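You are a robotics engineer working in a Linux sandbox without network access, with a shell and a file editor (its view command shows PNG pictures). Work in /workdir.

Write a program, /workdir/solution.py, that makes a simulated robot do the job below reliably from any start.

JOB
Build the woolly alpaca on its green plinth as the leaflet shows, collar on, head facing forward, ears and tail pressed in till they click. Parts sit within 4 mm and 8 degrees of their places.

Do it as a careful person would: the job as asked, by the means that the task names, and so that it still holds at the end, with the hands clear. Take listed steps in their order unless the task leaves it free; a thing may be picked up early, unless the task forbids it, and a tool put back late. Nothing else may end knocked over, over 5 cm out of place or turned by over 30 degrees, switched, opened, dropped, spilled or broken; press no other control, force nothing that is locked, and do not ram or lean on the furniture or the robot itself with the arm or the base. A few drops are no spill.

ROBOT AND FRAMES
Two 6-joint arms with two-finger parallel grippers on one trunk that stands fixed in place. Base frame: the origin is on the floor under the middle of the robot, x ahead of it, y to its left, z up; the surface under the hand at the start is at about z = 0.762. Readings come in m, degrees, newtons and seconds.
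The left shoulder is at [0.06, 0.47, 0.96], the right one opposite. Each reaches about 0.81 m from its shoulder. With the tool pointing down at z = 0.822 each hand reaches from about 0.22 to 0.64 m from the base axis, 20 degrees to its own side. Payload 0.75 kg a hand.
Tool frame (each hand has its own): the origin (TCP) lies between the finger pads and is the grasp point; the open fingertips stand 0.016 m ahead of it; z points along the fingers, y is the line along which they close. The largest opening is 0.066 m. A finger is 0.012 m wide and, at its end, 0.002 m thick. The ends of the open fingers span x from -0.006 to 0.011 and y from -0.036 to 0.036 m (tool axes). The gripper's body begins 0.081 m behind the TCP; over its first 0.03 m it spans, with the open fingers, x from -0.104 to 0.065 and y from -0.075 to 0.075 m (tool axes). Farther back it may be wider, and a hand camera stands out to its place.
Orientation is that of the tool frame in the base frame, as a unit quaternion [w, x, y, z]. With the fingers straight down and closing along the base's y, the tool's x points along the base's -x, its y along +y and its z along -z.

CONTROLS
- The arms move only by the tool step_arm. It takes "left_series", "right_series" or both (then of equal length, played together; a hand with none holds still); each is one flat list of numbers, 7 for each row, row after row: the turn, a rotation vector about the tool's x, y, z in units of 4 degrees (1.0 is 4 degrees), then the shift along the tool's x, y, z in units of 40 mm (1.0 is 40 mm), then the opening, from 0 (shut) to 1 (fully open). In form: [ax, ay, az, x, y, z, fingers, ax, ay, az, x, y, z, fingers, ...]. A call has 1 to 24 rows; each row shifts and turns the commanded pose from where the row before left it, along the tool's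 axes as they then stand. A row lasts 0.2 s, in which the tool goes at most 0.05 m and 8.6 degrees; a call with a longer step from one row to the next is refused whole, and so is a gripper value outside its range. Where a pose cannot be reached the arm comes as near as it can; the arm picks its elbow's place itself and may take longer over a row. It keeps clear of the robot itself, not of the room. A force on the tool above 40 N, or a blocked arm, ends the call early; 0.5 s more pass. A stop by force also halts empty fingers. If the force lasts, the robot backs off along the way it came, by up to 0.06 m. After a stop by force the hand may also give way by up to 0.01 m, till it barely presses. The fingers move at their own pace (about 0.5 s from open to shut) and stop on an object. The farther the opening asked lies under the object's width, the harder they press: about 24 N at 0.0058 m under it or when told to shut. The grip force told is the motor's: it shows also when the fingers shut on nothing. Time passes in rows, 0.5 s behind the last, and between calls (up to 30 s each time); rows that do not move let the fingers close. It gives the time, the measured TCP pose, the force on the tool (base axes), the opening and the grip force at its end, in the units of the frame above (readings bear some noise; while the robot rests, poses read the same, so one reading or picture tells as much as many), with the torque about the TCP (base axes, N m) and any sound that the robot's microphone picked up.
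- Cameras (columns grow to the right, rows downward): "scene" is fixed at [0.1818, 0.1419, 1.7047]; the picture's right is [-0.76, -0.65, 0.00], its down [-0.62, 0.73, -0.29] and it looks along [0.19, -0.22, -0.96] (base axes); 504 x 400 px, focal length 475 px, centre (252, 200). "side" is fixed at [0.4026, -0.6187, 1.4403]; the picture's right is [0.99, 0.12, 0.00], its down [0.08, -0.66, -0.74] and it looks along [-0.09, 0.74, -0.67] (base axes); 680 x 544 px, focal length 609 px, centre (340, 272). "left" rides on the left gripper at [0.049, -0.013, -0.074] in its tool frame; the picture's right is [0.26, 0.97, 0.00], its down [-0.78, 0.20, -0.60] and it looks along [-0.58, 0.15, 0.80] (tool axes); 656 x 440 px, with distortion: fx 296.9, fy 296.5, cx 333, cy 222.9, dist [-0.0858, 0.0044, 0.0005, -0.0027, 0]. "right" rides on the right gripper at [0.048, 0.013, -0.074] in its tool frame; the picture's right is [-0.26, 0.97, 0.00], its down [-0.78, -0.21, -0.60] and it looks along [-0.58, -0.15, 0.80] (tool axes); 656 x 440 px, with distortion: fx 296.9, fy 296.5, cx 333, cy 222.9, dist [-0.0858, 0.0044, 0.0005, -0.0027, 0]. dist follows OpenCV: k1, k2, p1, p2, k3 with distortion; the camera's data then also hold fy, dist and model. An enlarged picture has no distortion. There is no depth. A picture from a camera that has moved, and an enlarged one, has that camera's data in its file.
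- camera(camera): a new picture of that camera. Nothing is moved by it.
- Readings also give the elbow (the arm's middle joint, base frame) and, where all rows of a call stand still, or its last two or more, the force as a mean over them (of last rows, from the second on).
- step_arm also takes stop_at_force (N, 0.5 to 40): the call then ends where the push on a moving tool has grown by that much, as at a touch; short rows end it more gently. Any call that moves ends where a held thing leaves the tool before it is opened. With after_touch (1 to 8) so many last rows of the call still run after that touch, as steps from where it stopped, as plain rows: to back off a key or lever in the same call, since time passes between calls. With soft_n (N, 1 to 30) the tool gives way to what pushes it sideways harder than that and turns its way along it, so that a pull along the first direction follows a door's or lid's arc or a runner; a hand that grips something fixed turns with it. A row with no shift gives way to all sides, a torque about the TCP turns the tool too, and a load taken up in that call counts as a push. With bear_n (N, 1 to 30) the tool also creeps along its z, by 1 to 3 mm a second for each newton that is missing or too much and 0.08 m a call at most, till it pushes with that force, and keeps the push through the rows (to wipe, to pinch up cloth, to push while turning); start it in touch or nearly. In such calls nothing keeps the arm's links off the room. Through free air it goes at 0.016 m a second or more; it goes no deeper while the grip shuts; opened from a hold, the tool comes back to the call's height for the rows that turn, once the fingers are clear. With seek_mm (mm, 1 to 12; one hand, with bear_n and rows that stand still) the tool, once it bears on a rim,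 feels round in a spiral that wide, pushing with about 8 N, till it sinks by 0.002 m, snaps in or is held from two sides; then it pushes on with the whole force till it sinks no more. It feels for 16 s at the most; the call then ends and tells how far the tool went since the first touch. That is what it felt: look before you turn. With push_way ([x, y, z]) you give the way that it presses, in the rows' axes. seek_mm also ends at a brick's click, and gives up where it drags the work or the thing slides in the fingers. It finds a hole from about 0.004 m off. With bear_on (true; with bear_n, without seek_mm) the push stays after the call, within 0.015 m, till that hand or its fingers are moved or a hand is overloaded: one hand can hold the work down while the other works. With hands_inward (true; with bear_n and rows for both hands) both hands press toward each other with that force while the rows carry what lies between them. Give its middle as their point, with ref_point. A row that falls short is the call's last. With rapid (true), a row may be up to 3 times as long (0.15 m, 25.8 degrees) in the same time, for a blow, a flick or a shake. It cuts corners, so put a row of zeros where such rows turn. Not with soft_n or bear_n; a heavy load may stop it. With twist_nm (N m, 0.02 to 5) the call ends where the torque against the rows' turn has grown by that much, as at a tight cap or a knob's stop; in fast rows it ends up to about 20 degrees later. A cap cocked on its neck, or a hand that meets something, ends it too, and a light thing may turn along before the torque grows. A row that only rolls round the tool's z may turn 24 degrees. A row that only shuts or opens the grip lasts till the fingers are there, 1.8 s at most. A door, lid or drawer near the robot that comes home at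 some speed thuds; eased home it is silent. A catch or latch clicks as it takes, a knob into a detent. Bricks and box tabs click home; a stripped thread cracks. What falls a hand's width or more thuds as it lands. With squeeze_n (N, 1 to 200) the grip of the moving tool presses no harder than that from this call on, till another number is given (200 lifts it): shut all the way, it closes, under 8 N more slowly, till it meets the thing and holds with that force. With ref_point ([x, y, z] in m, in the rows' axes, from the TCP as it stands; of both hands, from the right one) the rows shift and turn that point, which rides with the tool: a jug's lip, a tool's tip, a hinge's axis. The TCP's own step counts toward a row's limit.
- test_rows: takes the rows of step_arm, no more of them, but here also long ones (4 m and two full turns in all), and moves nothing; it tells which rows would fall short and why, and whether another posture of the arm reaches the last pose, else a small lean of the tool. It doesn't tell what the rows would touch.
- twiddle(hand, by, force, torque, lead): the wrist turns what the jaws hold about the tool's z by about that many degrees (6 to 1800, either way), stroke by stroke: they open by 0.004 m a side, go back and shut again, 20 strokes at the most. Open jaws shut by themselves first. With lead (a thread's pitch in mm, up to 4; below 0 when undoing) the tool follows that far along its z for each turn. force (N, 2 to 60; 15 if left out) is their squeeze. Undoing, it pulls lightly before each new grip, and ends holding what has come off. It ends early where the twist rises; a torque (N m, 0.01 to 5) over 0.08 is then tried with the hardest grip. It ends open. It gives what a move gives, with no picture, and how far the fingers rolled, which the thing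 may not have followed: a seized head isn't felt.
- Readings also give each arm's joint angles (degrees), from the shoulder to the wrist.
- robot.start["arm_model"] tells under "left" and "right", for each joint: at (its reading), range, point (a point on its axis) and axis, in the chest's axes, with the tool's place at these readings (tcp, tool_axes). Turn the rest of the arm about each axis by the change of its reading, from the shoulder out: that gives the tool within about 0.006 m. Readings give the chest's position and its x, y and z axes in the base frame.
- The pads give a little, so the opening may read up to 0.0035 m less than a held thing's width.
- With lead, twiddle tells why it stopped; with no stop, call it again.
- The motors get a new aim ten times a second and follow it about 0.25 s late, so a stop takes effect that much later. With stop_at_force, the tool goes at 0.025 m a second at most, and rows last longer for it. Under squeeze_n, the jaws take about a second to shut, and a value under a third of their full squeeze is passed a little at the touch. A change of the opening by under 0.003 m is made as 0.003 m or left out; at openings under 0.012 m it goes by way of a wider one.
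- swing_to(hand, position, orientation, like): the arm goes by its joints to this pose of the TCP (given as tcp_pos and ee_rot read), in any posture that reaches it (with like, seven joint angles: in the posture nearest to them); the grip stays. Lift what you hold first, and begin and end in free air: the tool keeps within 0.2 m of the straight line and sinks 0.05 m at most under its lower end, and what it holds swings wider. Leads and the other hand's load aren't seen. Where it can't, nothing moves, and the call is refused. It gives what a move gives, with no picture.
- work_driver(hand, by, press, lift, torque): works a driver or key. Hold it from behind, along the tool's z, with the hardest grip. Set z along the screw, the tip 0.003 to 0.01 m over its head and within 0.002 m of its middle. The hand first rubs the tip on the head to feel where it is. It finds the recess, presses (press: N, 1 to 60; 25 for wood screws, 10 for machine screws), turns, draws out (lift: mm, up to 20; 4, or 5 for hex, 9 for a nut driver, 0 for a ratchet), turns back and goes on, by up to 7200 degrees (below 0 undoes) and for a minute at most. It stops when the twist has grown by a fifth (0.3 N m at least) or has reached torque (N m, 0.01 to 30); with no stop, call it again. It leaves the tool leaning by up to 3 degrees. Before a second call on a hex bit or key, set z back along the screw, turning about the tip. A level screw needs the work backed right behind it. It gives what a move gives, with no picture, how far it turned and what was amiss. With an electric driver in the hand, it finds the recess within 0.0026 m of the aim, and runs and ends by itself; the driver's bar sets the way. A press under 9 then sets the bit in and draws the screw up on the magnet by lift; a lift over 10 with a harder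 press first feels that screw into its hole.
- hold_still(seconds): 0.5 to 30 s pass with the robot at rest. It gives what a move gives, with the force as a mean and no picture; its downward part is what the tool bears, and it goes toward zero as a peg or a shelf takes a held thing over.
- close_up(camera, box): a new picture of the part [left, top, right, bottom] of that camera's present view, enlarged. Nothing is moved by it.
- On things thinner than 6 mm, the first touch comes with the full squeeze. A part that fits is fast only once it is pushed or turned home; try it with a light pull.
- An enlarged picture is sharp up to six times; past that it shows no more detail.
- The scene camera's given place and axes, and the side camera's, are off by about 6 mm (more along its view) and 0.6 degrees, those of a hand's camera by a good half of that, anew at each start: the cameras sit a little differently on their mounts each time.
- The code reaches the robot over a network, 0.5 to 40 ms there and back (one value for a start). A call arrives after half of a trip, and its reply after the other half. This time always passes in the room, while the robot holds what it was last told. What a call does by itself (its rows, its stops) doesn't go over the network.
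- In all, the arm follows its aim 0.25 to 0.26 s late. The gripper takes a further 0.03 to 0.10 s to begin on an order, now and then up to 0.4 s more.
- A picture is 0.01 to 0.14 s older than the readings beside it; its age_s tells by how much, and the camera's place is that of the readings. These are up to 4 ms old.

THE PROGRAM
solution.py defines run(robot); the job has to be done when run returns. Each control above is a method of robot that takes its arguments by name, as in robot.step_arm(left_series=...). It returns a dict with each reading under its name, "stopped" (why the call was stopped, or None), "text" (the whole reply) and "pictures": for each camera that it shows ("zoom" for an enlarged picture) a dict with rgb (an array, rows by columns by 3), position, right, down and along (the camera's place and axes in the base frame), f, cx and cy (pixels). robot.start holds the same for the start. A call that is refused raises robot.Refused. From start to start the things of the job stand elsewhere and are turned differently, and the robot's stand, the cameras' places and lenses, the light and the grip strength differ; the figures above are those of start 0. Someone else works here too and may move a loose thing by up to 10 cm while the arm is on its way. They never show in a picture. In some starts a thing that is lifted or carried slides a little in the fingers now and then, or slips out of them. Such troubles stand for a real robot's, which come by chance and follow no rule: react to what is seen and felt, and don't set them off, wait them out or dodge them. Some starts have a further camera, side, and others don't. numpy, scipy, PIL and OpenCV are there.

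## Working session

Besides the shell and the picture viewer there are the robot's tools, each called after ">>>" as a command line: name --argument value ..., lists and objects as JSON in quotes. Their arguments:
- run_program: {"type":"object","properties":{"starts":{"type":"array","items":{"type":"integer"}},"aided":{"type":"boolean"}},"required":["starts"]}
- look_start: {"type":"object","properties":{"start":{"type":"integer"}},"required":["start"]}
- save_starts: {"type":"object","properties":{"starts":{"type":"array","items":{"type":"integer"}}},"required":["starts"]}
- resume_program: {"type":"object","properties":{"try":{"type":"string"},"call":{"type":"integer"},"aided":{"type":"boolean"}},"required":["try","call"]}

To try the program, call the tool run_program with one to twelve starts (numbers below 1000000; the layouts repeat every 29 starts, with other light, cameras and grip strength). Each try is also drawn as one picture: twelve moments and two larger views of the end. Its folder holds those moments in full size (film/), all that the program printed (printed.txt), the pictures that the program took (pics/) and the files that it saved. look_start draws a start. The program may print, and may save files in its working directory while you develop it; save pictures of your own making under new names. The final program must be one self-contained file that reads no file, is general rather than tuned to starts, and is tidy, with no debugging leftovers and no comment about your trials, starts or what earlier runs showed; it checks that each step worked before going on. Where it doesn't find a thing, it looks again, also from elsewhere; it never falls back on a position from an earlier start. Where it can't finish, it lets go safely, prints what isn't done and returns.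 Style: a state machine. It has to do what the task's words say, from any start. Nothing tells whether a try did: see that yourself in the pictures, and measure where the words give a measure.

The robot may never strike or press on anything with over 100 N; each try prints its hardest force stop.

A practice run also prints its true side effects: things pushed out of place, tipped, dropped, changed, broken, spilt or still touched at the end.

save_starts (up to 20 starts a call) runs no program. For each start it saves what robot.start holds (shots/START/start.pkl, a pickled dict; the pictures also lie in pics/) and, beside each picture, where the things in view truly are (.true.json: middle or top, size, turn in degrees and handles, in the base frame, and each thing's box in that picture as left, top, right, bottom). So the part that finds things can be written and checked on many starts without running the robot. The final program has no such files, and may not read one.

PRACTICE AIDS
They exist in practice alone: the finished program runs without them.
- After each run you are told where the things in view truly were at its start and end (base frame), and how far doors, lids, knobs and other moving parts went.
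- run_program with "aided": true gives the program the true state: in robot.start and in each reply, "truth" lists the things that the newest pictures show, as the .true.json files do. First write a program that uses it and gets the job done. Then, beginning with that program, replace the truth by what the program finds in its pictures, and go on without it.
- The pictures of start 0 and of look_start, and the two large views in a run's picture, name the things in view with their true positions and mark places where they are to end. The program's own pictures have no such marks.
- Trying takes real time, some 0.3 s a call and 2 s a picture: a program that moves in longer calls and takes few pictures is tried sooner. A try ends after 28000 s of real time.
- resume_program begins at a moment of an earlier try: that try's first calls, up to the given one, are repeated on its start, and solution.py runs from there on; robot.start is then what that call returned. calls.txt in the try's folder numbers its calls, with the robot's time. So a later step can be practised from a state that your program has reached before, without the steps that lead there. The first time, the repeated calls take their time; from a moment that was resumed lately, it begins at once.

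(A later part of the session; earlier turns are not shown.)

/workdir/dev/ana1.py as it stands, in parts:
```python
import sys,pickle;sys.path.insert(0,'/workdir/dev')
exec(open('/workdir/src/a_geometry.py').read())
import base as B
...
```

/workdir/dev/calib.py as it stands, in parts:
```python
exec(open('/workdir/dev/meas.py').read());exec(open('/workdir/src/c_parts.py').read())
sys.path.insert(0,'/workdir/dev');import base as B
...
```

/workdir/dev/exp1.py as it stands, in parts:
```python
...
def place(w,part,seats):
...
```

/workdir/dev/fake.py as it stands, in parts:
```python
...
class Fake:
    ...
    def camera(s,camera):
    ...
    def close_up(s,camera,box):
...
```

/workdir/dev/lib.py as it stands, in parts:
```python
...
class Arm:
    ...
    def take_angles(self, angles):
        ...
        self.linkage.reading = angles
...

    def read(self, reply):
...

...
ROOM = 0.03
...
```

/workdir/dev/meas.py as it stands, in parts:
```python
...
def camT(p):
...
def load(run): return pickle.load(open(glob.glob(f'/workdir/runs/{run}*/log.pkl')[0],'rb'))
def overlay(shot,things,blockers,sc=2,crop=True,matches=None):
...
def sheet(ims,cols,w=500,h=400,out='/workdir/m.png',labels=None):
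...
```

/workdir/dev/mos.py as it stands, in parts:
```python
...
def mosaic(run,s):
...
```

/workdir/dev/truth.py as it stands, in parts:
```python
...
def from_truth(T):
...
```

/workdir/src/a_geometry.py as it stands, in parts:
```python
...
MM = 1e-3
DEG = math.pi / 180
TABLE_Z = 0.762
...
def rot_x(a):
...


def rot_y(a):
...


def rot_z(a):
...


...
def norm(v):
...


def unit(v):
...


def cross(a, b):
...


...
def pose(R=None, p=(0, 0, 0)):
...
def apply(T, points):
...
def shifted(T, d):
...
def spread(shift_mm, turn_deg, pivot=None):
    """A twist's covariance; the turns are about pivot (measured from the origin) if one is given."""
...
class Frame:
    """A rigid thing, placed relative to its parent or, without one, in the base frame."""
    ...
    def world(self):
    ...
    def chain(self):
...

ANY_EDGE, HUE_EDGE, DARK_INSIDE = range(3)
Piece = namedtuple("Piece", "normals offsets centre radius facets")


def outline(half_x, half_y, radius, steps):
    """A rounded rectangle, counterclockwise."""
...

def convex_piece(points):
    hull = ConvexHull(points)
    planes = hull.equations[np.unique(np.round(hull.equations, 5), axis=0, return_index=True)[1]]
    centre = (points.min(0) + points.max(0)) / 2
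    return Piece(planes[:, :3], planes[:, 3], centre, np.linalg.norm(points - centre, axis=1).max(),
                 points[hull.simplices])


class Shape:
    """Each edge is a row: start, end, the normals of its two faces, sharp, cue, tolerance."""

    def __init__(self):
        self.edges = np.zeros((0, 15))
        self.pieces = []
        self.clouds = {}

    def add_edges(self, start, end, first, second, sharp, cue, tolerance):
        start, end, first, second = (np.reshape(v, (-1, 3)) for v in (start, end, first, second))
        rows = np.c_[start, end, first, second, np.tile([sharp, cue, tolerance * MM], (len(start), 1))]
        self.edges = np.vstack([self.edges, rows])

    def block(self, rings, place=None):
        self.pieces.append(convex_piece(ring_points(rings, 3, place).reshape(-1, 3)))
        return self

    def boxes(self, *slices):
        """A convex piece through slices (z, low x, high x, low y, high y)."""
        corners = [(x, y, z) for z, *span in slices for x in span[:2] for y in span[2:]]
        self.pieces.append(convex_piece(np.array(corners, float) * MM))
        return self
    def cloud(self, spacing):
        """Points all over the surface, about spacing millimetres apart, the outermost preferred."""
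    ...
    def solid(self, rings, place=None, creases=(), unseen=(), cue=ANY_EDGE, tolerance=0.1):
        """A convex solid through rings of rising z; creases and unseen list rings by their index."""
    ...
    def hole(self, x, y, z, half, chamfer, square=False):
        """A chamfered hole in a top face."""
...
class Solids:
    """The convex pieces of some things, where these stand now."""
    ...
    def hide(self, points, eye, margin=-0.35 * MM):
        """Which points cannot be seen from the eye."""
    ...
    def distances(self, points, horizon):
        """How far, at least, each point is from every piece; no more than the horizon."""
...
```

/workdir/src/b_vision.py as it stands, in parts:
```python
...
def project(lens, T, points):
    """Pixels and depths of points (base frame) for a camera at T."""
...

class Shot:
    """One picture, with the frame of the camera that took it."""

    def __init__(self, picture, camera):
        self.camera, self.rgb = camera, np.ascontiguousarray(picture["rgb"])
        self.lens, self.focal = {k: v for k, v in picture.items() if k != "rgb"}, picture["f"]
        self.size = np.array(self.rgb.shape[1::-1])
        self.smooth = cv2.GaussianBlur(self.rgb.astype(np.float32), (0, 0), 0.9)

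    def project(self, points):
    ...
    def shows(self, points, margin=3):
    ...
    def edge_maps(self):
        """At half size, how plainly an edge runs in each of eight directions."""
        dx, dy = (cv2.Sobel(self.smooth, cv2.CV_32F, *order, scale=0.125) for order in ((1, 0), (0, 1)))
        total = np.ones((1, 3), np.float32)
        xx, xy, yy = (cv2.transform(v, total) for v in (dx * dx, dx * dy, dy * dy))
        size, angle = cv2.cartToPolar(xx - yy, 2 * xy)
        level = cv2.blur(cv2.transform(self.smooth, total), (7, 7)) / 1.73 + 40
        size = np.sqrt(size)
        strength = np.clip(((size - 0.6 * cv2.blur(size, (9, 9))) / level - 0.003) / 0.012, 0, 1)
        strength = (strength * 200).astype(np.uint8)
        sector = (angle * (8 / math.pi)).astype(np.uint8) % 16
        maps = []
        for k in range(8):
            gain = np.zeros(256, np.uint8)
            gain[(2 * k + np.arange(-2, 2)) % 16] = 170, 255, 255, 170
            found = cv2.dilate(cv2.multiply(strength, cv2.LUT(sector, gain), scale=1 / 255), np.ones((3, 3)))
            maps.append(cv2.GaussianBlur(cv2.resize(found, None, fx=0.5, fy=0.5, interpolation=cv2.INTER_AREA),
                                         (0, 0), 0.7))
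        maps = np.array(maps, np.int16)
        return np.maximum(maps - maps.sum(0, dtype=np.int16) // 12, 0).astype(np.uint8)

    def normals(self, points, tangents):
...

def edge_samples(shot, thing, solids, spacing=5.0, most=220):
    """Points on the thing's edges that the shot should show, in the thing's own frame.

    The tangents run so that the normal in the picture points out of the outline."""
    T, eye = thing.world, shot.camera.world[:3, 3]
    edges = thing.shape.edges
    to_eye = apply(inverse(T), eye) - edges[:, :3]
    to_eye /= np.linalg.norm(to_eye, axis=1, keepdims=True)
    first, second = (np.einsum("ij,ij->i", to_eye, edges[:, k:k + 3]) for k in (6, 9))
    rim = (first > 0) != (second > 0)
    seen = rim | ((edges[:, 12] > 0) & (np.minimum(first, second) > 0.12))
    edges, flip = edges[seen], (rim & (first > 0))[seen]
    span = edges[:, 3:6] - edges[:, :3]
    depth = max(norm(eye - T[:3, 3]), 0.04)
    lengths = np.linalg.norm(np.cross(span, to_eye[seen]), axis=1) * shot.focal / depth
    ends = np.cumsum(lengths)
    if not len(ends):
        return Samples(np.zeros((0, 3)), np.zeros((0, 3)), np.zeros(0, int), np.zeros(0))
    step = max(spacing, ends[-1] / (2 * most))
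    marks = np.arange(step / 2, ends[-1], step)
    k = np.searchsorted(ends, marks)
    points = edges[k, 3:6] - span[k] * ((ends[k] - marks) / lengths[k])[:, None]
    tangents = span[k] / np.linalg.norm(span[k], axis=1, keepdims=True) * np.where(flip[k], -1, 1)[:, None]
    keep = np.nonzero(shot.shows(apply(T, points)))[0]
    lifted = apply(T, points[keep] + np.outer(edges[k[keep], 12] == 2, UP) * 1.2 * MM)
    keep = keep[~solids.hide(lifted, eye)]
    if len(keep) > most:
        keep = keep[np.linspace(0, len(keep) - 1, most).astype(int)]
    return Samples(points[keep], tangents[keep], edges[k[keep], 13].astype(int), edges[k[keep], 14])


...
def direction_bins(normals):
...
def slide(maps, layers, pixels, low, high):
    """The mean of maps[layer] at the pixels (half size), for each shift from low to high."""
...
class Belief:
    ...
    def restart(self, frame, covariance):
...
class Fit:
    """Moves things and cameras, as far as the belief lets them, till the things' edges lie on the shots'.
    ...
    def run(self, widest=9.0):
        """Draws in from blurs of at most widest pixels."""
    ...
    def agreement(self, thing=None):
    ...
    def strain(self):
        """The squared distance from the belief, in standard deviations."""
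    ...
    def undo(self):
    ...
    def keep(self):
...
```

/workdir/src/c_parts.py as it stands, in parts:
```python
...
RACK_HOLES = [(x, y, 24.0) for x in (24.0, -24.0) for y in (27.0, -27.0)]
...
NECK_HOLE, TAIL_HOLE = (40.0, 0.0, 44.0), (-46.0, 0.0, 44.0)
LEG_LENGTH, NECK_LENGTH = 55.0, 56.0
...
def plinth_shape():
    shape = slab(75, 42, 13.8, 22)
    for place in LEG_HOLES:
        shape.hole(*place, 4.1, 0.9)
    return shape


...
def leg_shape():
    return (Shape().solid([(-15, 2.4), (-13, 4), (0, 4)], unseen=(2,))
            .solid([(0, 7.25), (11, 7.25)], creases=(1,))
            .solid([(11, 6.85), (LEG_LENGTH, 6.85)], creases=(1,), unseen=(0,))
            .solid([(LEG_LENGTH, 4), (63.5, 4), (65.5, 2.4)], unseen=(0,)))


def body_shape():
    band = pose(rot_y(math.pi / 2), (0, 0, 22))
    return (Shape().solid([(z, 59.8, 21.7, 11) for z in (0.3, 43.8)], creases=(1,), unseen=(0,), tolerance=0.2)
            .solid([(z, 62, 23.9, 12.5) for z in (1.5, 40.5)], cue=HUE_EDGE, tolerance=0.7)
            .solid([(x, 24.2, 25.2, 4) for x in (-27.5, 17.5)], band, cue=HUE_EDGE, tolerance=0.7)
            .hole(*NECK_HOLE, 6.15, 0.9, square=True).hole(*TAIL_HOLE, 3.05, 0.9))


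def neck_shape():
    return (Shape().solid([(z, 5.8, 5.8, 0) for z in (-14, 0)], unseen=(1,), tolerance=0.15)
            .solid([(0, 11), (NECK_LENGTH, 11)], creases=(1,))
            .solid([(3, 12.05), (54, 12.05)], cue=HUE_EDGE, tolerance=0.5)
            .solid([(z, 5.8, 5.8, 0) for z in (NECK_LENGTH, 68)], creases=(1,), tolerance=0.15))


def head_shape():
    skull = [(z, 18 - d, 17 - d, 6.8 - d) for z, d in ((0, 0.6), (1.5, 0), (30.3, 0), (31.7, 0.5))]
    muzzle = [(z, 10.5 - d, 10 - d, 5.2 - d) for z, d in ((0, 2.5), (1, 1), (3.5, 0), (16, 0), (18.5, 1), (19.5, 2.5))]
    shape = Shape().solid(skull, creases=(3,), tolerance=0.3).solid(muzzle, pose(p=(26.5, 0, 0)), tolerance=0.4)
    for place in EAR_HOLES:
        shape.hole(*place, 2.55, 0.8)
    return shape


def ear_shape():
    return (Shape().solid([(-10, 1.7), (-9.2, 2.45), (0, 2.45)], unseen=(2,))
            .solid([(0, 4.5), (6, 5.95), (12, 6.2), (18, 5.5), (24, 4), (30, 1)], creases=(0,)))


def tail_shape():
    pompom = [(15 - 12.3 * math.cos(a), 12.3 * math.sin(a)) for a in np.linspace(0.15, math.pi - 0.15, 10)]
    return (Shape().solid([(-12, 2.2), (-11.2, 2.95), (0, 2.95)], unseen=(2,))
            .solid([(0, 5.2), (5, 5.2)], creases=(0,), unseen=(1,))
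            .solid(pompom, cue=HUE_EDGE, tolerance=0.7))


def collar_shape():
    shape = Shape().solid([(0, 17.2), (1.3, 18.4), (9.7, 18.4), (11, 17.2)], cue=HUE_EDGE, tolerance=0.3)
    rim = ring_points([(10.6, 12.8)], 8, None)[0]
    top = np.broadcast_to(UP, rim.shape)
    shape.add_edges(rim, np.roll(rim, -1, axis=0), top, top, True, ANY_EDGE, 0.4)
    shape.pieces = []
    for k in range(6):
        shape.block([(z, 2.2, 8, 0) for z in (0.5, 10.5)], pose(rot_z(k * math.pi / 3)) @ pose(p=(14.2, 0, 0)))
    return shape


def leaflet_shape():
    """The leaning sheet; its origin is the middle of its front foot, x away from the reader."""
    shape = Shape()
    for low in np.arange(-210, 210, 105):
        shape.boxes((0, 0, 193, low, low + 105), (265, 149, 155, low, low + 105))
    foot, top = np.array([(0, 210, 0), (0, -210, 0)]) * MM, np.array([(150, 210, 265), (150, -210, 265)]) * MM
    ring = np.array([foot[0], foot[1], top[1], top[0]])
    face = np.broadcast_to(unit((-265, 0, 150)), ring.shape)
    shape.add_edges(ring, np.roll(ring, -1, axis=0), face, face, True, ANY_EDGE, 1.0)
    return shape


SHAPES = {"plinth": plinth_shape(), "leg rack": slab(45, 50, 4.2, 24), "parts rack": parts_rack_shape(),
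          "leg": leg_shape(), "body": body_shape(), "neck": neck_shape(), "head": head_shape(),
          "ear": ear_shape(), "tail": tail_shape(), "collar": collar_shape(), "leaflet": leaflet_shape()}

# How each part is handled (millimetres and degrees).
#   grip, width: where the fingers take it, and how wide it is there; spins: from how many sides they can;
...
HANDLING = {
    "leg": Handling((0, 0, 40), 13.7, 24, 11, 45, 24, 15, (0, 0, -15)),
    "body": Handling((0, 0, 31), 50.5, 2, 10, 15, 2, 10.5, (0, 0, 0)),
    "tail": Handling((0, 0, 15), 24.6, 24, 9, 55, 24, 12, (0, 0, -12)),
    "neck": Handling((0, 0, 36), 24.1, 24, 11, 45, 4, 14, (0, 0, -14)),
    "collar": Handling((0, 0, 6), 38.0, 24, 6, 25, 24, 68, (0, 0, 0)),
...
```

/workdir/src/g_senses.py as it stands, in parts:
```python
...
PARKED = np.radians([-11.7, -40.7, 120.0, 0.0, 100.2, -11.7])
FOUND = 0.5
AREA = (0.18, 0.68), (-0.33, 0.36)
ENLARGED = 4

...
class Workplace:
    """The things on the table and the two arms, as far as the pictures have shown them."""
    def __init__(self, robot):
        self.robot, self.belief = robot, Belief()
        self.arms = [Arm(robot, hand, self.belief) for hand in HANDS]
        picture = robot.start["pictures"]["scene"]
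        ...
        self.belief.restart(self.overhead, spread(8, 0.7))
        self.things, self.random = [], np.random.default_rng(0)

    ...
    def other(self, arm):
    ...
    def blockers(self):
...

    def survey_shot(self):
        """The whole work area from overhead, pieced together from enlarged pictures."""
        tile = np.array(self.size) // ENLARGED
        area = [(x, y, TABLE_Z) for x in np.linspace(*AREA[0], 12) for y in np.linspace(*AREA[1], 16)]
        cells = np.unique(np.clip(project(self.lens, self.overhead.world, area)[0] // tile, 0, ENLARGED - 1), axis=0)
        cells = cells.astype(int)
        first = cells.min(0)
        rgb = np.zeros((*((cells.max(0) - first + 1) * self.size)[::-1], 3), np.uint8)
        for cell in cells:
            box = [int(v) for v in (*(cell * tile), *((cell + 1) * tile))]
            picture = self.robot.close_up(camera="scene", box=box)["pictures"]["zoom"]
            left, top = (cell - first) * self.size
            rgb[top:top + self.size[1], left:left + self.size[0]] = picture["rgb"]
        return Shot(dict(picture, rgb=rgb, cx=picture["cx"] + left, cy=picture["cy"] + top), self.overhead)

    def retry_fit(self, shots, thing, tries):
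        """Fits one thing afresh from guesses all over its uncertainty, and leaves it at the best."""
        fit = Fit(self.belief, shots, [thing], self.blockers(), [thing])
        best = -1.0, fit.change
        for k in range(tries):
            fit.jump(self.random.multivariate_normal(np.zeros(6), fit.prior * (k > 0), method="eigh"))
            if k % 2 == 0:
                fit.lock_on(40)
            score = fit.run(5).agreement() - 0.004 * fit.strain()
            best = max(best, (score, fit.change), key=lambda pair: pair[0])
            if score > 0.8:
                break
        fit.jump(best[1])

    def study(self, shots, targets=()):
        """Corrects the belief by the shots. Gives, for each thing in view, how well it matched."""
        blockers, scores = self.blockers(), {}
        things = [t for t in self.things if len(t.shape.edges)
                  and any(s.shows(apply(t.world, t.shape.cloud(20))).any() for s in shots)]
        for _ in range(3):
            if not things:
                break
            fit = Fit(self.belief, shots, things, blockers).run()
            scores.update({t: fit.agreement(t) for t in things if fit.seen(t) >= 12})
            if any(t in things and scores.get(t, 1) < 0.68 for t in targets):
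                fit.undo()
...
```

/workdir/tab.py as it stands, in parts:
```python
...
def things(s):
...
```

View /workdir/m.png

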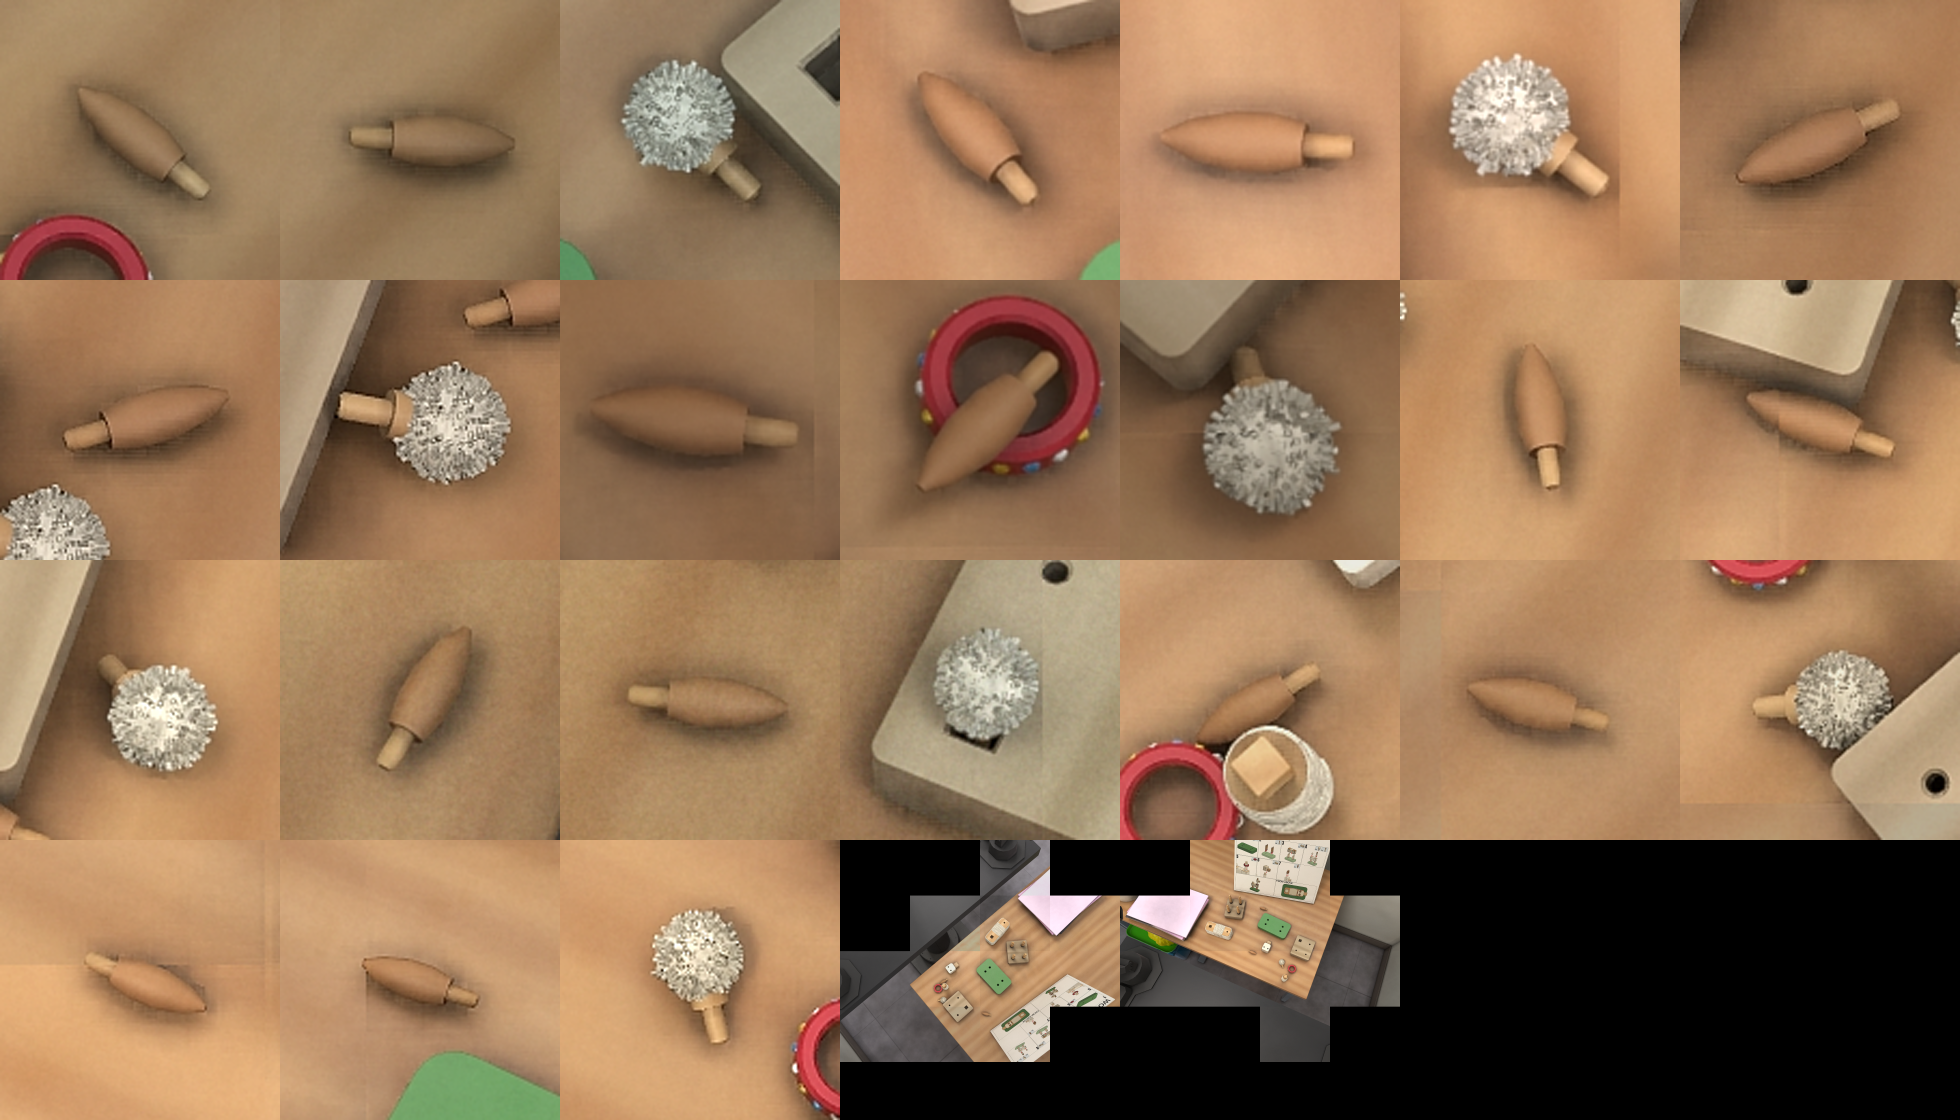

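```bash
cd /workdir; python3 - <<'E'
import re
def sub(f,a,b,n=1):
    s=open(f).read();assert s.count(a)>=1,(f,a);open(f,'w').write(s.replace(a,b) if n==0 else s.replace(a,b,n))
A,B,C='src/a_geometry.py','src/b_vision.py','src/c_parts.py'
sub(A,'ANY_EDGE, HUE_EDGE, DARK_INSIDE = range(3)\n','ANY_EDGE, HUE_EDGE, DARK_INSIDE = range(3)\nWHITE, WOOD, GREEN, RED = range(4)\n')
sub(A,'''    """Each edge is a row: start, end, the normals of its two faces, sharp, cue, tolerance."""

    def __init__(self):
        self.edges = np.zeros((0, 15))
        self.pieces = []
        self.clouds = {}
''','''    """Each edge is a row: start, end, the normals of its two faces, sharp, cue, tolerance."""

    def __init__(self):
        self.edges, self.pieces, self.clouds = np.zeros((0, 15)), [], {}
        self.swatches, self.tints = np.zeros((0, 3)), np.zeros(0, int)

    def paint(self, tint, points):
        """Notes points that show the tint wherever they can be seen."""
        points = np.reshape(points, (-1, 3))
        self.swatches = np.vstack([self.swatches, points * MM])
        self.tints = np.append(self.tints, [tint] * len(points))
        return self
''')
sub(A,'''def convex_piece(points):''','''def circle(radius, z, count=8):
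    return [(radius * math.cos(a), radius * math.sin(a), z) for a in np.arange(count) * 2 * math.pi / count]


def convex_piece(points):''')
sub(B,'''        dx, dy = (cv2.Sobel(self.smooth, cv2.CV_32F, *order, scale=0.125) for order in ((1, 0), (0, 1)))
        total = np.ones((1, 3), np.float32)
        xx, xy, yy = (cv2.transform(v, total) for v in (dx * dx, dx * dy, dy * dy))
        size, angle = cv2.cartToPolar(xx - yy, 2 * xy)
        level = cv2.blur(cv2.transform(self.smooth, total), (7, 7)) / 1.73 + 40
        size = np.sqrt(size)
        strength = np.clip(((size - 0.6 * cv2.blur(size, (9, 9))) / level - 0.003) / 0.012, 0, 1)
        strength = (strength * 200).astype(np.uint8)
        sector = (angle * (8 / math.pi)).astype(np.uint8) % 16
        maps = []
''','''        strength, sector = np.concatenate([edge_field(self.smooth[max(top - 8, 0):top + 208])[:, 8 * (top > 0):][:, :200]
                                           for top in range(0, self.size[1], 200)], axis=1)
        maps = []
''')
sub(B,'''        maps = np.array(maps, np.int16)
        return np.maximum(maps - maps.sum(0, dtype=np.int16) // 12, 0).astype(np.uint8)
''','''        clutter = (np.sum(maps, axis=0, dtype=np.uint16) // 12).astype(np.uint8)
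        return np.array([cv2.subtract(found, clutter) for found in maps])

    @cached_property
    def tint_maps(self):
        """At half size, where the picture is white, wooden, green and red. The wood tells the colour cast."""
        logs = np.log(cv2.resize(self.smooth, None, fx=0.5, fy=0.5, interpolation=cv2.INTER_AREA) + 4)
        level, red, blue = logs[..., 1], logs[..., 0] - logs[..., 1], logs[..., 2] - logs[..., 1]
        wood = (red > 0.06) & (red < 0.45) & (blue - red < -0.35)
        if wood.mean() > 0.05:
            red, blue = red + 0.21 - np.median(red[wood]), blue - 0.33 - np.median(blue[wood])
        bright = level > (np.median(level[wood]) if wood.any() else 4.8) - 0.25
        return 200 * np.array([(np.abs(red) < 0.25) & (blue - red > -0.25) & bright,
                               (red > 0.05) & (red < 0.5) & (blue - red < -0.38),
                               (red < -0.2) & (blue < -0.15), red > 0.6], np.uint8)

    def on_level(self, pixels, z):
        """The points at height z that an undistorted picture shows at the pixels."""
        C = self.camera.world
        flat = (np.reshape(pixels, (-1, 2)) + 0.5 - (self.lens["cx"], self.lens["cy"])) / self.focal
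        rays = np.c_[flat, np.ones(len(flat))] @ C[:3, :3].T
        return C[:3, 3] + rays * ((z - C[2, 3]) / np.minimum(rays[:, 2:], -0.05))
''')
sub(B,'''class Shot:''','''def edge_field(colours):
    """For each pixel, how much of an edge it is (0 to 200), and in which of 16 directions."""
    dx, dy = (cv2.Sobel(colours, cv2.CV_32F, *order, scale=0.125) for order in ((1, 0), (0, 1)))
    xx, xy, yy, total = (cv2.transform(v, np.ones((1, 3), np.float32)) for v in (dx * dx, dx * dy, dy * dy, colours))
    size, angle = cv2.cartToPolar(xx - yy, 2 * xy)
    size, level = np.sqrt(size), cv2.blur(total, (7, 7)) / 1.73 + 40
    strength = np.clip(((size - 0.6 * cv2.blur(size, (9, 9))) / level - 0.003) / 0.012, 0, 1)
    return np.array([strength * 200, angle * (8 / math.pi) % 16], np.uint8)


class Shot:''')
sub(B,'''    lengths = np.linalg.norm(np.cross(span, to_eye[seen]), axis=1) * shot.focal / depth
    ends = np.cumsum(lengths)
''','''    lengths = np.linalg.norm(np.cross(span, to_eye[seen]), axis=1) * shot.focal / depth
    lengths *= np.minimum(0.35 * MM / edges[:, 14], 1)
    ends = np.cumsum(lengths)
''')
sub(B,'''    The tangents run so that the normal in the picture points out of the outline."""''','''    Vague edges get fewer. The tangents run so that the normal in the picture points out of the outline."""''')
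sub(C,'''        shape.hole(*place, 4.1, 0.9)
    return shape
''','''        shape.hole(*place, 4.1, 0.9)
    return shape.paint(GREEN, [(x, y, 22) for x in (-64, 0, 64) for y in (-32, 0, 32)])
''')
sub(C,'''            .solid([(LEG_LENGTH, 4), (63.5, 4), (65.5, 2.4)], unseen=(0,)))''','''            .solid([(LEG_LENGTH, 4), (63.5, 4), (65.5, 2.4)], unseen=(0,))
            .paint(WOOD, circle(6.9, 25, 4) + circle(6.9, 45, 4)))''')
sub(C,'''.hole(*TAIL_HOLE, 3.05, 0.9))''','''.hole(*TAIL_HOLE, 3.05, 0.9)
            .paint(WHITE, [(x, y, z) for x in (-20, 10) for y, z in ((0, 46.5), (25.5, 22), (-25.5, 22), (0, -2.5))])
            .paint(WOOD, [(x, y, z) for x in (-36, 26) for y in (-12, 12) for z in (0, 44)]))''')
sub(C,'''creases=(1,), tolerance=0.15))''','''creases=(1,), tolerance=0.15)
            .paint(WHITE, circle(12.2, 28)).paint(WOOD, [(0, 0, 68.2), (0, 0, -14.2)]))''')
sub(C,'''        shape.hole(*place, 2.55, 0.8)
    return shape
''','''        shape.hole(*place, 2.55, 0.8)
    return shape.paint(WHITE, [(x, y, z) for x in (-10, 10) for y, z in ((0, 32), (17, 10), (-17, 10), (0, 0))]
                       + [(-18, 0, 16)])
''')
sub(C,'''(24, 4), (30, 1)], creases=(0,)))''','''(24, 4), (30, 1)], creases=(0,))
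            .paint(WOOD, circle(6, 6, 5) + circle(5.6, 18, 5)))''')
sub(C,'''    pompom = [(15 - 12.3 * math.cos(a), 12.3 * math.sin(a))''','''    pompom = [(15.4 - 12.3 * math.cos(a), 12.3 * math.sin(a))''')
sub(C,'''            .solid(pompom, cue=HUE_EDGE, tolerance=0.7))''','''            .solid(pompom, cue=HUE_EDGE, tolerance=0.9)
            .paint(WHITE, circle(12.4, 15.4) + circle(8.8, 24.2, 5) + circle(8.8, 6.6, 5)))''')
sub(C,'''pose(p=(14.2, 0, 0)))
    return shape
''','''pose(p=(14.2, 0, 0)))
    return shape.paint(RED, circle(15, 11))
''')
sub(C,'''    foot, top = np.array([(0, 210, 0), (0, -210, 0)]) * MM, np.array([(150, 210, 265), (150, -210, 265)]) * MM
    ring = np.array([foot[0], foot[1], top[1], top[0]])
    face = np.broadcast_to(unit((-265, 0, 150)), ring.shape)
    shape.add_edges(ring, np.roll(ring, -1, axis=0), face, face, True, ANY_EDGE, 1.0)
    return shape
''','''    rim = np.array([(34, 210, 60), (0, 210, 0), (0, -210, 0), (34, -210, 60)]) * MM
    face = np.broadcast_to(unit((-265, 0, 150)), (3, 3))
    shape.add_edges(rim[:-1], rim[1:], face, face, True, ANY_EDGE, 0.8)
    along = np.linspace(-200, 200, 9)
    return shape.paint(WHITE, [(4, y, 8) for y in along]).paint(WOOD, [(-9, y, 0) for y in along])
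''')
sub(C,'''# How each part is handled''','''# How each thing can rest on the table, the usual way first: rolled about x and pitched about y by these degrees,
# and alike again after a turn of so many.
RESTS = {
    "leaflet": [(0, 0, 360)], "plinth": [(0, 0, 180)], "parts rack": [(0, 0, 360)], "leg rack": [(0, 0, 180)],
    "body": [(0, 0, 360), (90, 0, 360), (-90, 0, 360), (180, 0, 360)],
    "head": [(0, 0, 360), (90, 0, 360), (-90, 0, 360), (180, 0, 360), (0, -90, 360)],
    "collar": [(0, 0, 1)], "neck": [(0, 0, 90), (0, 90, 360)], "leg": [(0, 90, 360)],
    "tail": [(0, 69, 360), (0, 105, 360), (0, 20, 360)], "ear": [(0, 90, 360), (0, 70, 360), (0, 110, 360)],
}

# How each part is handled''')
E
cat > src/f_search.py <<'E'


# ----------------------------------------------------------------------------------------------
# Searching pictures for things
# ----------------------------------------------------------------------------------------------

AREA = np.array([(0.17, -0.34), (0.72, 0.38)])
CELL = 0.15


def hub(thing):
    """The point, in its own frame, that a thing is best told by and turned about."""
    return np.array(HANDLING[thing.name].grip) * MM if thing.name in HANDLING else np.zeros(3)


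def resting(thing, roll, pitch, yaw, spot):
    """The thing's pose when it rests on the table with its hub over the spot."""
    R = rot_z(yaw) @ rot_y(pitch * DEG) @ rot_x(roll * DEG)
    return pose(R, (*(spot[:2] - (R @ hub(thing))[:2]), TABLE_Z - (thing.shape.cloud(4) @ R[2]).min()))


def rest_doubt(thing, shift):
    """The uncertainty of a thing that has been seen at rest, to about shift millimetres."""
    pivot = thing.local[:3, :3] @ hub(thing)
    if thing.name in ("ear", "tail"):
        return spread((shift, shift, 1.2), 9, pivot)
    if thing.local[2, 2] > 0.99:
        return spread((shift, shift, 0.15), (0.1, 0.1, 15 if thing.name == "neck" else 4), pivot)
    axis = np.concatenate([np.zeros(3), thing.local[:3, 2]]) * 25 * DEG * (thing.name == "neck")
    return spread((shift, shift, 0.8), (1.5, 1.5, 5), pivot) + np.outer(axis, axis)


def silhouette(shot, things, margin):
    """At half size, where the things are in the shot, with a margin of pixels."""
    mask = np.zeros(shot.tint_maps.shape[1:], np.uint8)
    for thing in things:
        for piece in thing.shape.pieces:
            pixels, depth = shot.project(apply(thing.world, piece.facets.reshape(-1, 3)))
            if (depth > 0.01).all():
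                cv2.fillConvexPoly(mask, cv2.convexHull(np.clip(pixels / 2, -9999, 9999).astype(np.int32)), 1)
    return cv2.dilate(mask, np.ones((2 * margin + 1,) * 2)) > 0


def swatches_in(shot, family, solids):
    """The tints that the things should show in the shot, and at which pixels."""
    points = np.vstack([apply(t.world, t.shape.swatches) for t in family])
    seen = shot.shows(points) & ~solids.hide(points, shot.camera.world[:3, 3])
    return np.concatenate([t.shape.tints for t in family])[seen], shot.project(points[seen])[0]


def tint_match(shot, family, solids):
    """The share of the things' swatches that have their tint in the shot."""
    tints, pixels = swatches_in(shot, family, solids)
    return float(slide(shot.tint_maps, tints, pixels, (0, 0), (0, 0))[0, 0]) if len(tints) else 1.0


class Search:
    """Slides the outline of a thing, with all that it carries, over what other things leave free of a shot."""

    def __init__(self, shot, family, others):
        self.shot, self.family, self.thing = shot, family, family[0]
        free = ~silhouette(shot, others, 1)
        self.edges, self.tints = shot.edge_maps * free, shot.tint_maps * free
        self.half = int(CELL * shot.focal / 4) + 2
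        self.radius = np.linalg.norm(self.thing.shape.cloud(8) - hub(self.thing), axis=1).max()

    def spots(self):
        """Places on the table, one for each cell of the shot that has edges and tints to offer."""
        step = 4 * self.half - 8
        for x in np.arange(step / 2, self.shot.size[0] + step / 2, step):
            for y in np.arange(step / 2, self.shot.size[1] + step / 2, step):
                spot = self.shot.on_level((x, y), TABLE_Z)[0]
                reach = self.half + 6
                rows, columns = (slice(max(int(v / 2) - reach, 0), int(v / 2) + reach) for v in (y, x))
                if ((spot[:2] > AREA[0] - 0.07).all() and (spot[:2] < AREA[1] + 0.07).all()
                        and np.count_nonzero(self.edges[:, rows, columns] > 90) > 25
                        and all(np.count_nonzero(self.tints[k, rows, columns]) > 25
                                for k in set(self.thing.shape.tints))):
                    yield spot

    def best_shift(self, guess):
        """The merit and the pose of the best place near the guess."""
        self.thing.local, shot, solids = guess, self.shot, None
        solids, span = Solids(self.family), ((-self.half,) * 2, (self.half,) * 2)
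        pixels, normals = [], []
        for thing in self.family:
            T, samples = thing.world, edge_samples(shot, thing, solids, 5, 60 if thing is self.thing else 12, -math.inf)
            found = shot.normals(apply(T, samples.points), samples.tangents @ T[:3, :3].T)
            pixels, normals = pixels + [found[0]], normals + [found[2]]
        score = slide(self.edges, direction_bins(np.vstack(normals)), np.vstack(pixels), *span)
        tints, places = swatches_in(shot, self.family, solids, -math.inf)
        if len(tints):
            score *= np.clip(slide(self.tints, tints, places, *span) / 0.7, 0.05, 1)
        _, merit, _, where = cv2.minMaxLoc(score)
        centre = apply(guess, hub(self.thing))
        moved = shot.on_level(shot.project(centre)[0] + 2 * (np.array(where) - self.half), centre[2])[0]
        return merit, shifted(guess, moved - centre)

    def guesses(self, rests, count, spots=None):
        """The most promising poses that differ from each other."""
        found = []
        for spot in self.spots() if spots is None else spots:
            for roll, pitch, period in rests:
                low, high = (-40, 40) if self.thing.name == "leaflet" else (0, period)
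                for yaw in np.arange(low * DEG, high * DEG, 7 * MM / self.radius):
                    found.append(self.best_shift(resting(self.thing, roll, pitch, yaw, spot)))
        corners, kept = self.thing.shape.cloud(20), []
        for _, T in sorted(found, key=lambda pair: -pair[0]):
            if len(kept) < count and all(np.abs(apply(T - K, corners)).max() > 7 * MM for K in kept):
                kept.append(T)
        return kept
E
python3 - <<'E'
def sub(f,a,b,n=1):
    s=open(f).read();assert s.count(a)>=1,(f,a);open(f,'w').write(s.replace(a,b) if n==0 else s.replace(a,b,n))
F,B,G='/workdir/src/f_search.py','/workdir/src/b_vision.py','/workdir/src/g_senses.py'
sub(F,'def swatches_in(shot, family, solids):','def swatches_in(shot, family, solids, margin=3):')
sub(F,'seen = shot.shows(points) &','seen = shot.shows(points, margin) &')
sub(F,'self.thing.local, shot, solids = guess, self.shot, None','self.thing.local, shot = guess, self.shot')
sub(B,'spacing=5.0, most=220):','spacing=5.0, most=220, margin=3):')
sub(B,'keep = np.nonzero(shot.shows(apply(T, points)))[0]','keep = np.nonzero(shot.shows(apply(T, points), margin))[0]')
sub(G,'AREA = (0.18, 0.68), (-0.33, 0.36)\n','')
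s=open(G).read();a=s.index('    def survey_shot');b=s.index('    def retry_fit')
s=s[:a]+'''    def survey_shot(self):
        """The whole work area from overhead, pieced together from enlarged pictures of one exposure."""
        whole = self.robot.camera(camera="scene")["pictures"]["scene"]["rgb"]
        tile = np.array(self.size) // ENLARGED
        area = [(x, y, TABLE_Z) for x in np.linspace(*AREA[:, 0], 12) for y in np.linspace(*AREA[:, 1], 16)]
        cells = np.clip(project(self.lens, self.overhead.world, area)[0] // tile, 0, ENLARGED - 1).astype(int)
        rgb = cv2.resize(whole, None, fx=ENLARGED, fy=ENLARGED, interpolation=cv2.INTER_CUBIC)
        for cell in np.unique(cells, axis=0):
            box = [int(v) for v in (*(cell * tile), *((cell + 1) * tile))]
            picture = self.robot.close_up(camera="scene", box=box)["pictures"]["zoom"]
            left, top = cell * self.size
            patch = rgb[top:top + self.size[1], left:left + self.size[0]]
            gain = cv2.blur(patch + np.float32(2), (61, 61)) / cv2.blur(picture["rgb"] + np.float32(2), (61, 61))
            patch[:] = np.clip(picture["rgb"] * gain, 0, 255)
        return Shot(dict(picture, rgb=rgb, cx=picture["cx"] + left, cy=picture["cy"] + top), self.overhead)

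    def family(self, thing):
        """The thing and all that it carries."""
        return [thing] + [t for t in self.things if thing in t.chain()[1:]]

    def locate(self, shots, thing, rests, spots=None):
        """Searches the first shot for the thing at rest. If it is there, it is taken up with its place."""
        family, best = self.family(thing), (0.0, thing.local)
        others = [t for t in self.blockers() if t not in family and t not in self.lost]
        thing.parent, solids = None, Solids(others)
        for thing.local in Search(shots[0], family, others).guesses(rests, 10, spots):
            lifted = self.lift_clear(thing, solids, shots[0])
            self.belief.restart(thing, rest_doubt(thing, 30) + lifted)
            fit = Fit(self.belief, shots, family, others + family).run(4)
            tint = tint_match(shots[0], family, Solids(others + family))
            score = fit.agreement() * min(tint / 0.6, 1) * min(fit.seen() / 20, 1) - 0.002 * fit.strain()
            best = max(best, (score, thing.local, lifted), key=lambda option: option[0])
            fit.undo()
        thing.local = best[1]
        if best[0] > FOUND:
            self.belief.restart(thing, rest_doubt(thing, 30) + best[2])
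            Fit(self.belief, shots, family, others + family).run(3).keep()
            self.lost -= set(family)
        return best[0]

    @staticmethod
    def lift_clear(thing, solids, shot):
        """Draws a small part toward the camera till it lies on others, not in them. Gives the doubt that this adds."""
        step, count = 2 * MM * unit(shot.camera.world[:3, 3] - apply(thing.world, hub(thing))), 0
        if thing.name in ("ear", "tail"):
            least = 0.35 * HANDLING[thing.name].width * MM
            while count < 15 and solids.distances(apply(thing.world, [hub(thing)]), ROOM)[0] < least:
                thing.local, count = shifted(thing.local, step), count + 1
        doubt = np.concatenate([step * min(count, 3), np.zeros(3)])
        return np.outer(doubt, doubt)

'''+s[b:]
s=s.replace("self.things, self.random = [], np.random.default_rng(0)","self.things, self.lost, self.random = [], set(), np.random.default_rng(0)")
open(G,'w').write(s)
E
cat > dev/v3.py <<'E'
exec(open('/workdir/dev/mos.py').read());import time,resource
class R:
    def __init__(s,n): s.start=pickle.load(open(f'/workdir/shots/{n}/start.pkl','rb'))
ims=[]
for s in map(int,sys.argv[2:]):
    sh,T=mosaic(int(sys.argv[1]),s);w=Workplace(R(s%29));sh.camera=w.overhead;w.overhead.local=camT(sh.lens)
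    for a in w.arms: a.take_angles(PARKED)
    w.things=[Frame(n,shape=SHAPES[n]) for n in 'leaflet,plinth,leg rack,parts rack,body,head,collar,neck,tail,ear,ear'.split(',')]
    for h in RACK_HOLES: w.things.append(Frame('leg',pose(p=np.array(h)*MM),w.things[2],SHAPES['leg']))
    w.lost=set(w.things);out=[];tr=from_truth(T)
    for t in w.things[:11]:
        t0=time.process_time();sc=w.locate([sh],t,RESTS[t.name][:3 if t.name in('ear','tail') else 1]);c=apply(t.world,hub(t))
        d=min([apply(u.world,hub(u))-c for u in tr if u.name==t.name] or [c],key=norm)/MM
        out.append('%s %.2f %s %.0fs'%(t.name[:6],sc,np.round(d).astype(int),time.process_time()-t0))
    print(s,' | '.join(out),resource.getrusage(0).ru_maxrss//1000,flush=True)
    ims.append(overlay(sh,w.things,w.things,1))
sheet(ims,2,1000,800)
E
python3 dev/v3.py 13 0 9 17 22
```

```text
0 leafle 0.96 [637  10 762] 5s | plinth 0.89 [12 -7  0] 1s | leg ra 0.49 [412 187 762] 4s | parts  0.69 [ 415 -207  762] 2s | body 0.83 [6 5 0] 2s | head 0.90 [6 4 0] 1s | collar 0.83 [5 1 1] 0s | neck 0.80 [7 2 0] 1s | tail 0.61 [-5  4  0] 2s | ear 0.69 [2 8 1] 2s | ear 0.58 [-1  1  1] 2s 191
9 leafle 0.96 [577 -91 762] 2s | plinth 0.84 [-44 -28   0] 0s | leg ra 0.77 [515 153 762] 3s | parts  0.61 [ 514 -252  762] 2s | body 0.83 [-51 -12   0] 1s | head 0.88 [-50 -19   0] 1s | collar 0.71 [-50 -15   1] 0s | neck 0.75 [-41 -10   0] 0s | tail 0.72 [-47 -24  -1] 1s | ear 0.66 [-45  -9  -3] 1s | ear 0.50 [  52 -226    1] 2s 271
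17 leafle 0.96 [605  -3 762] 2s | plinth 0.91 [ 14 -11   0] 0s | leg ra 0.54 [480 186 762] 3s | parts  0.65 [ 396 -241  762] 2s | body 0.84 [ 7 -5  0] 1s | head 0.91 [10 -5  0] 0s | collar 0.80 [11 -8  1] 0s | neck 0.70 [ 9 -9  0] 0s | tail 0.36 [208 200   9] 1s | ear 0.78 [ 7 -5  1] 2s | ear 0.75 [ 9 -7 -3] 2s 271
22 leafle 0.94 [669 112 762] 1s | plinth 0.85 [-19  26   0] 0s | leg ra 0.81 [493 208 762] 2s | parts  0.81 [ 505 -128  762] 1s | body 0.90 [-34 -19   0] 1s | head 0.93 [-36 -18   0] 0s | collar 0.86 [-37 -18   1] 0s | neck 0.90 [-33 -17   0] 0s | tail 0.47 [-33 -24 -15] 1s | ear 0.72 [-34 -18  -2] 1s | ear 0.58 [  57 -477    1] 1s 278
```

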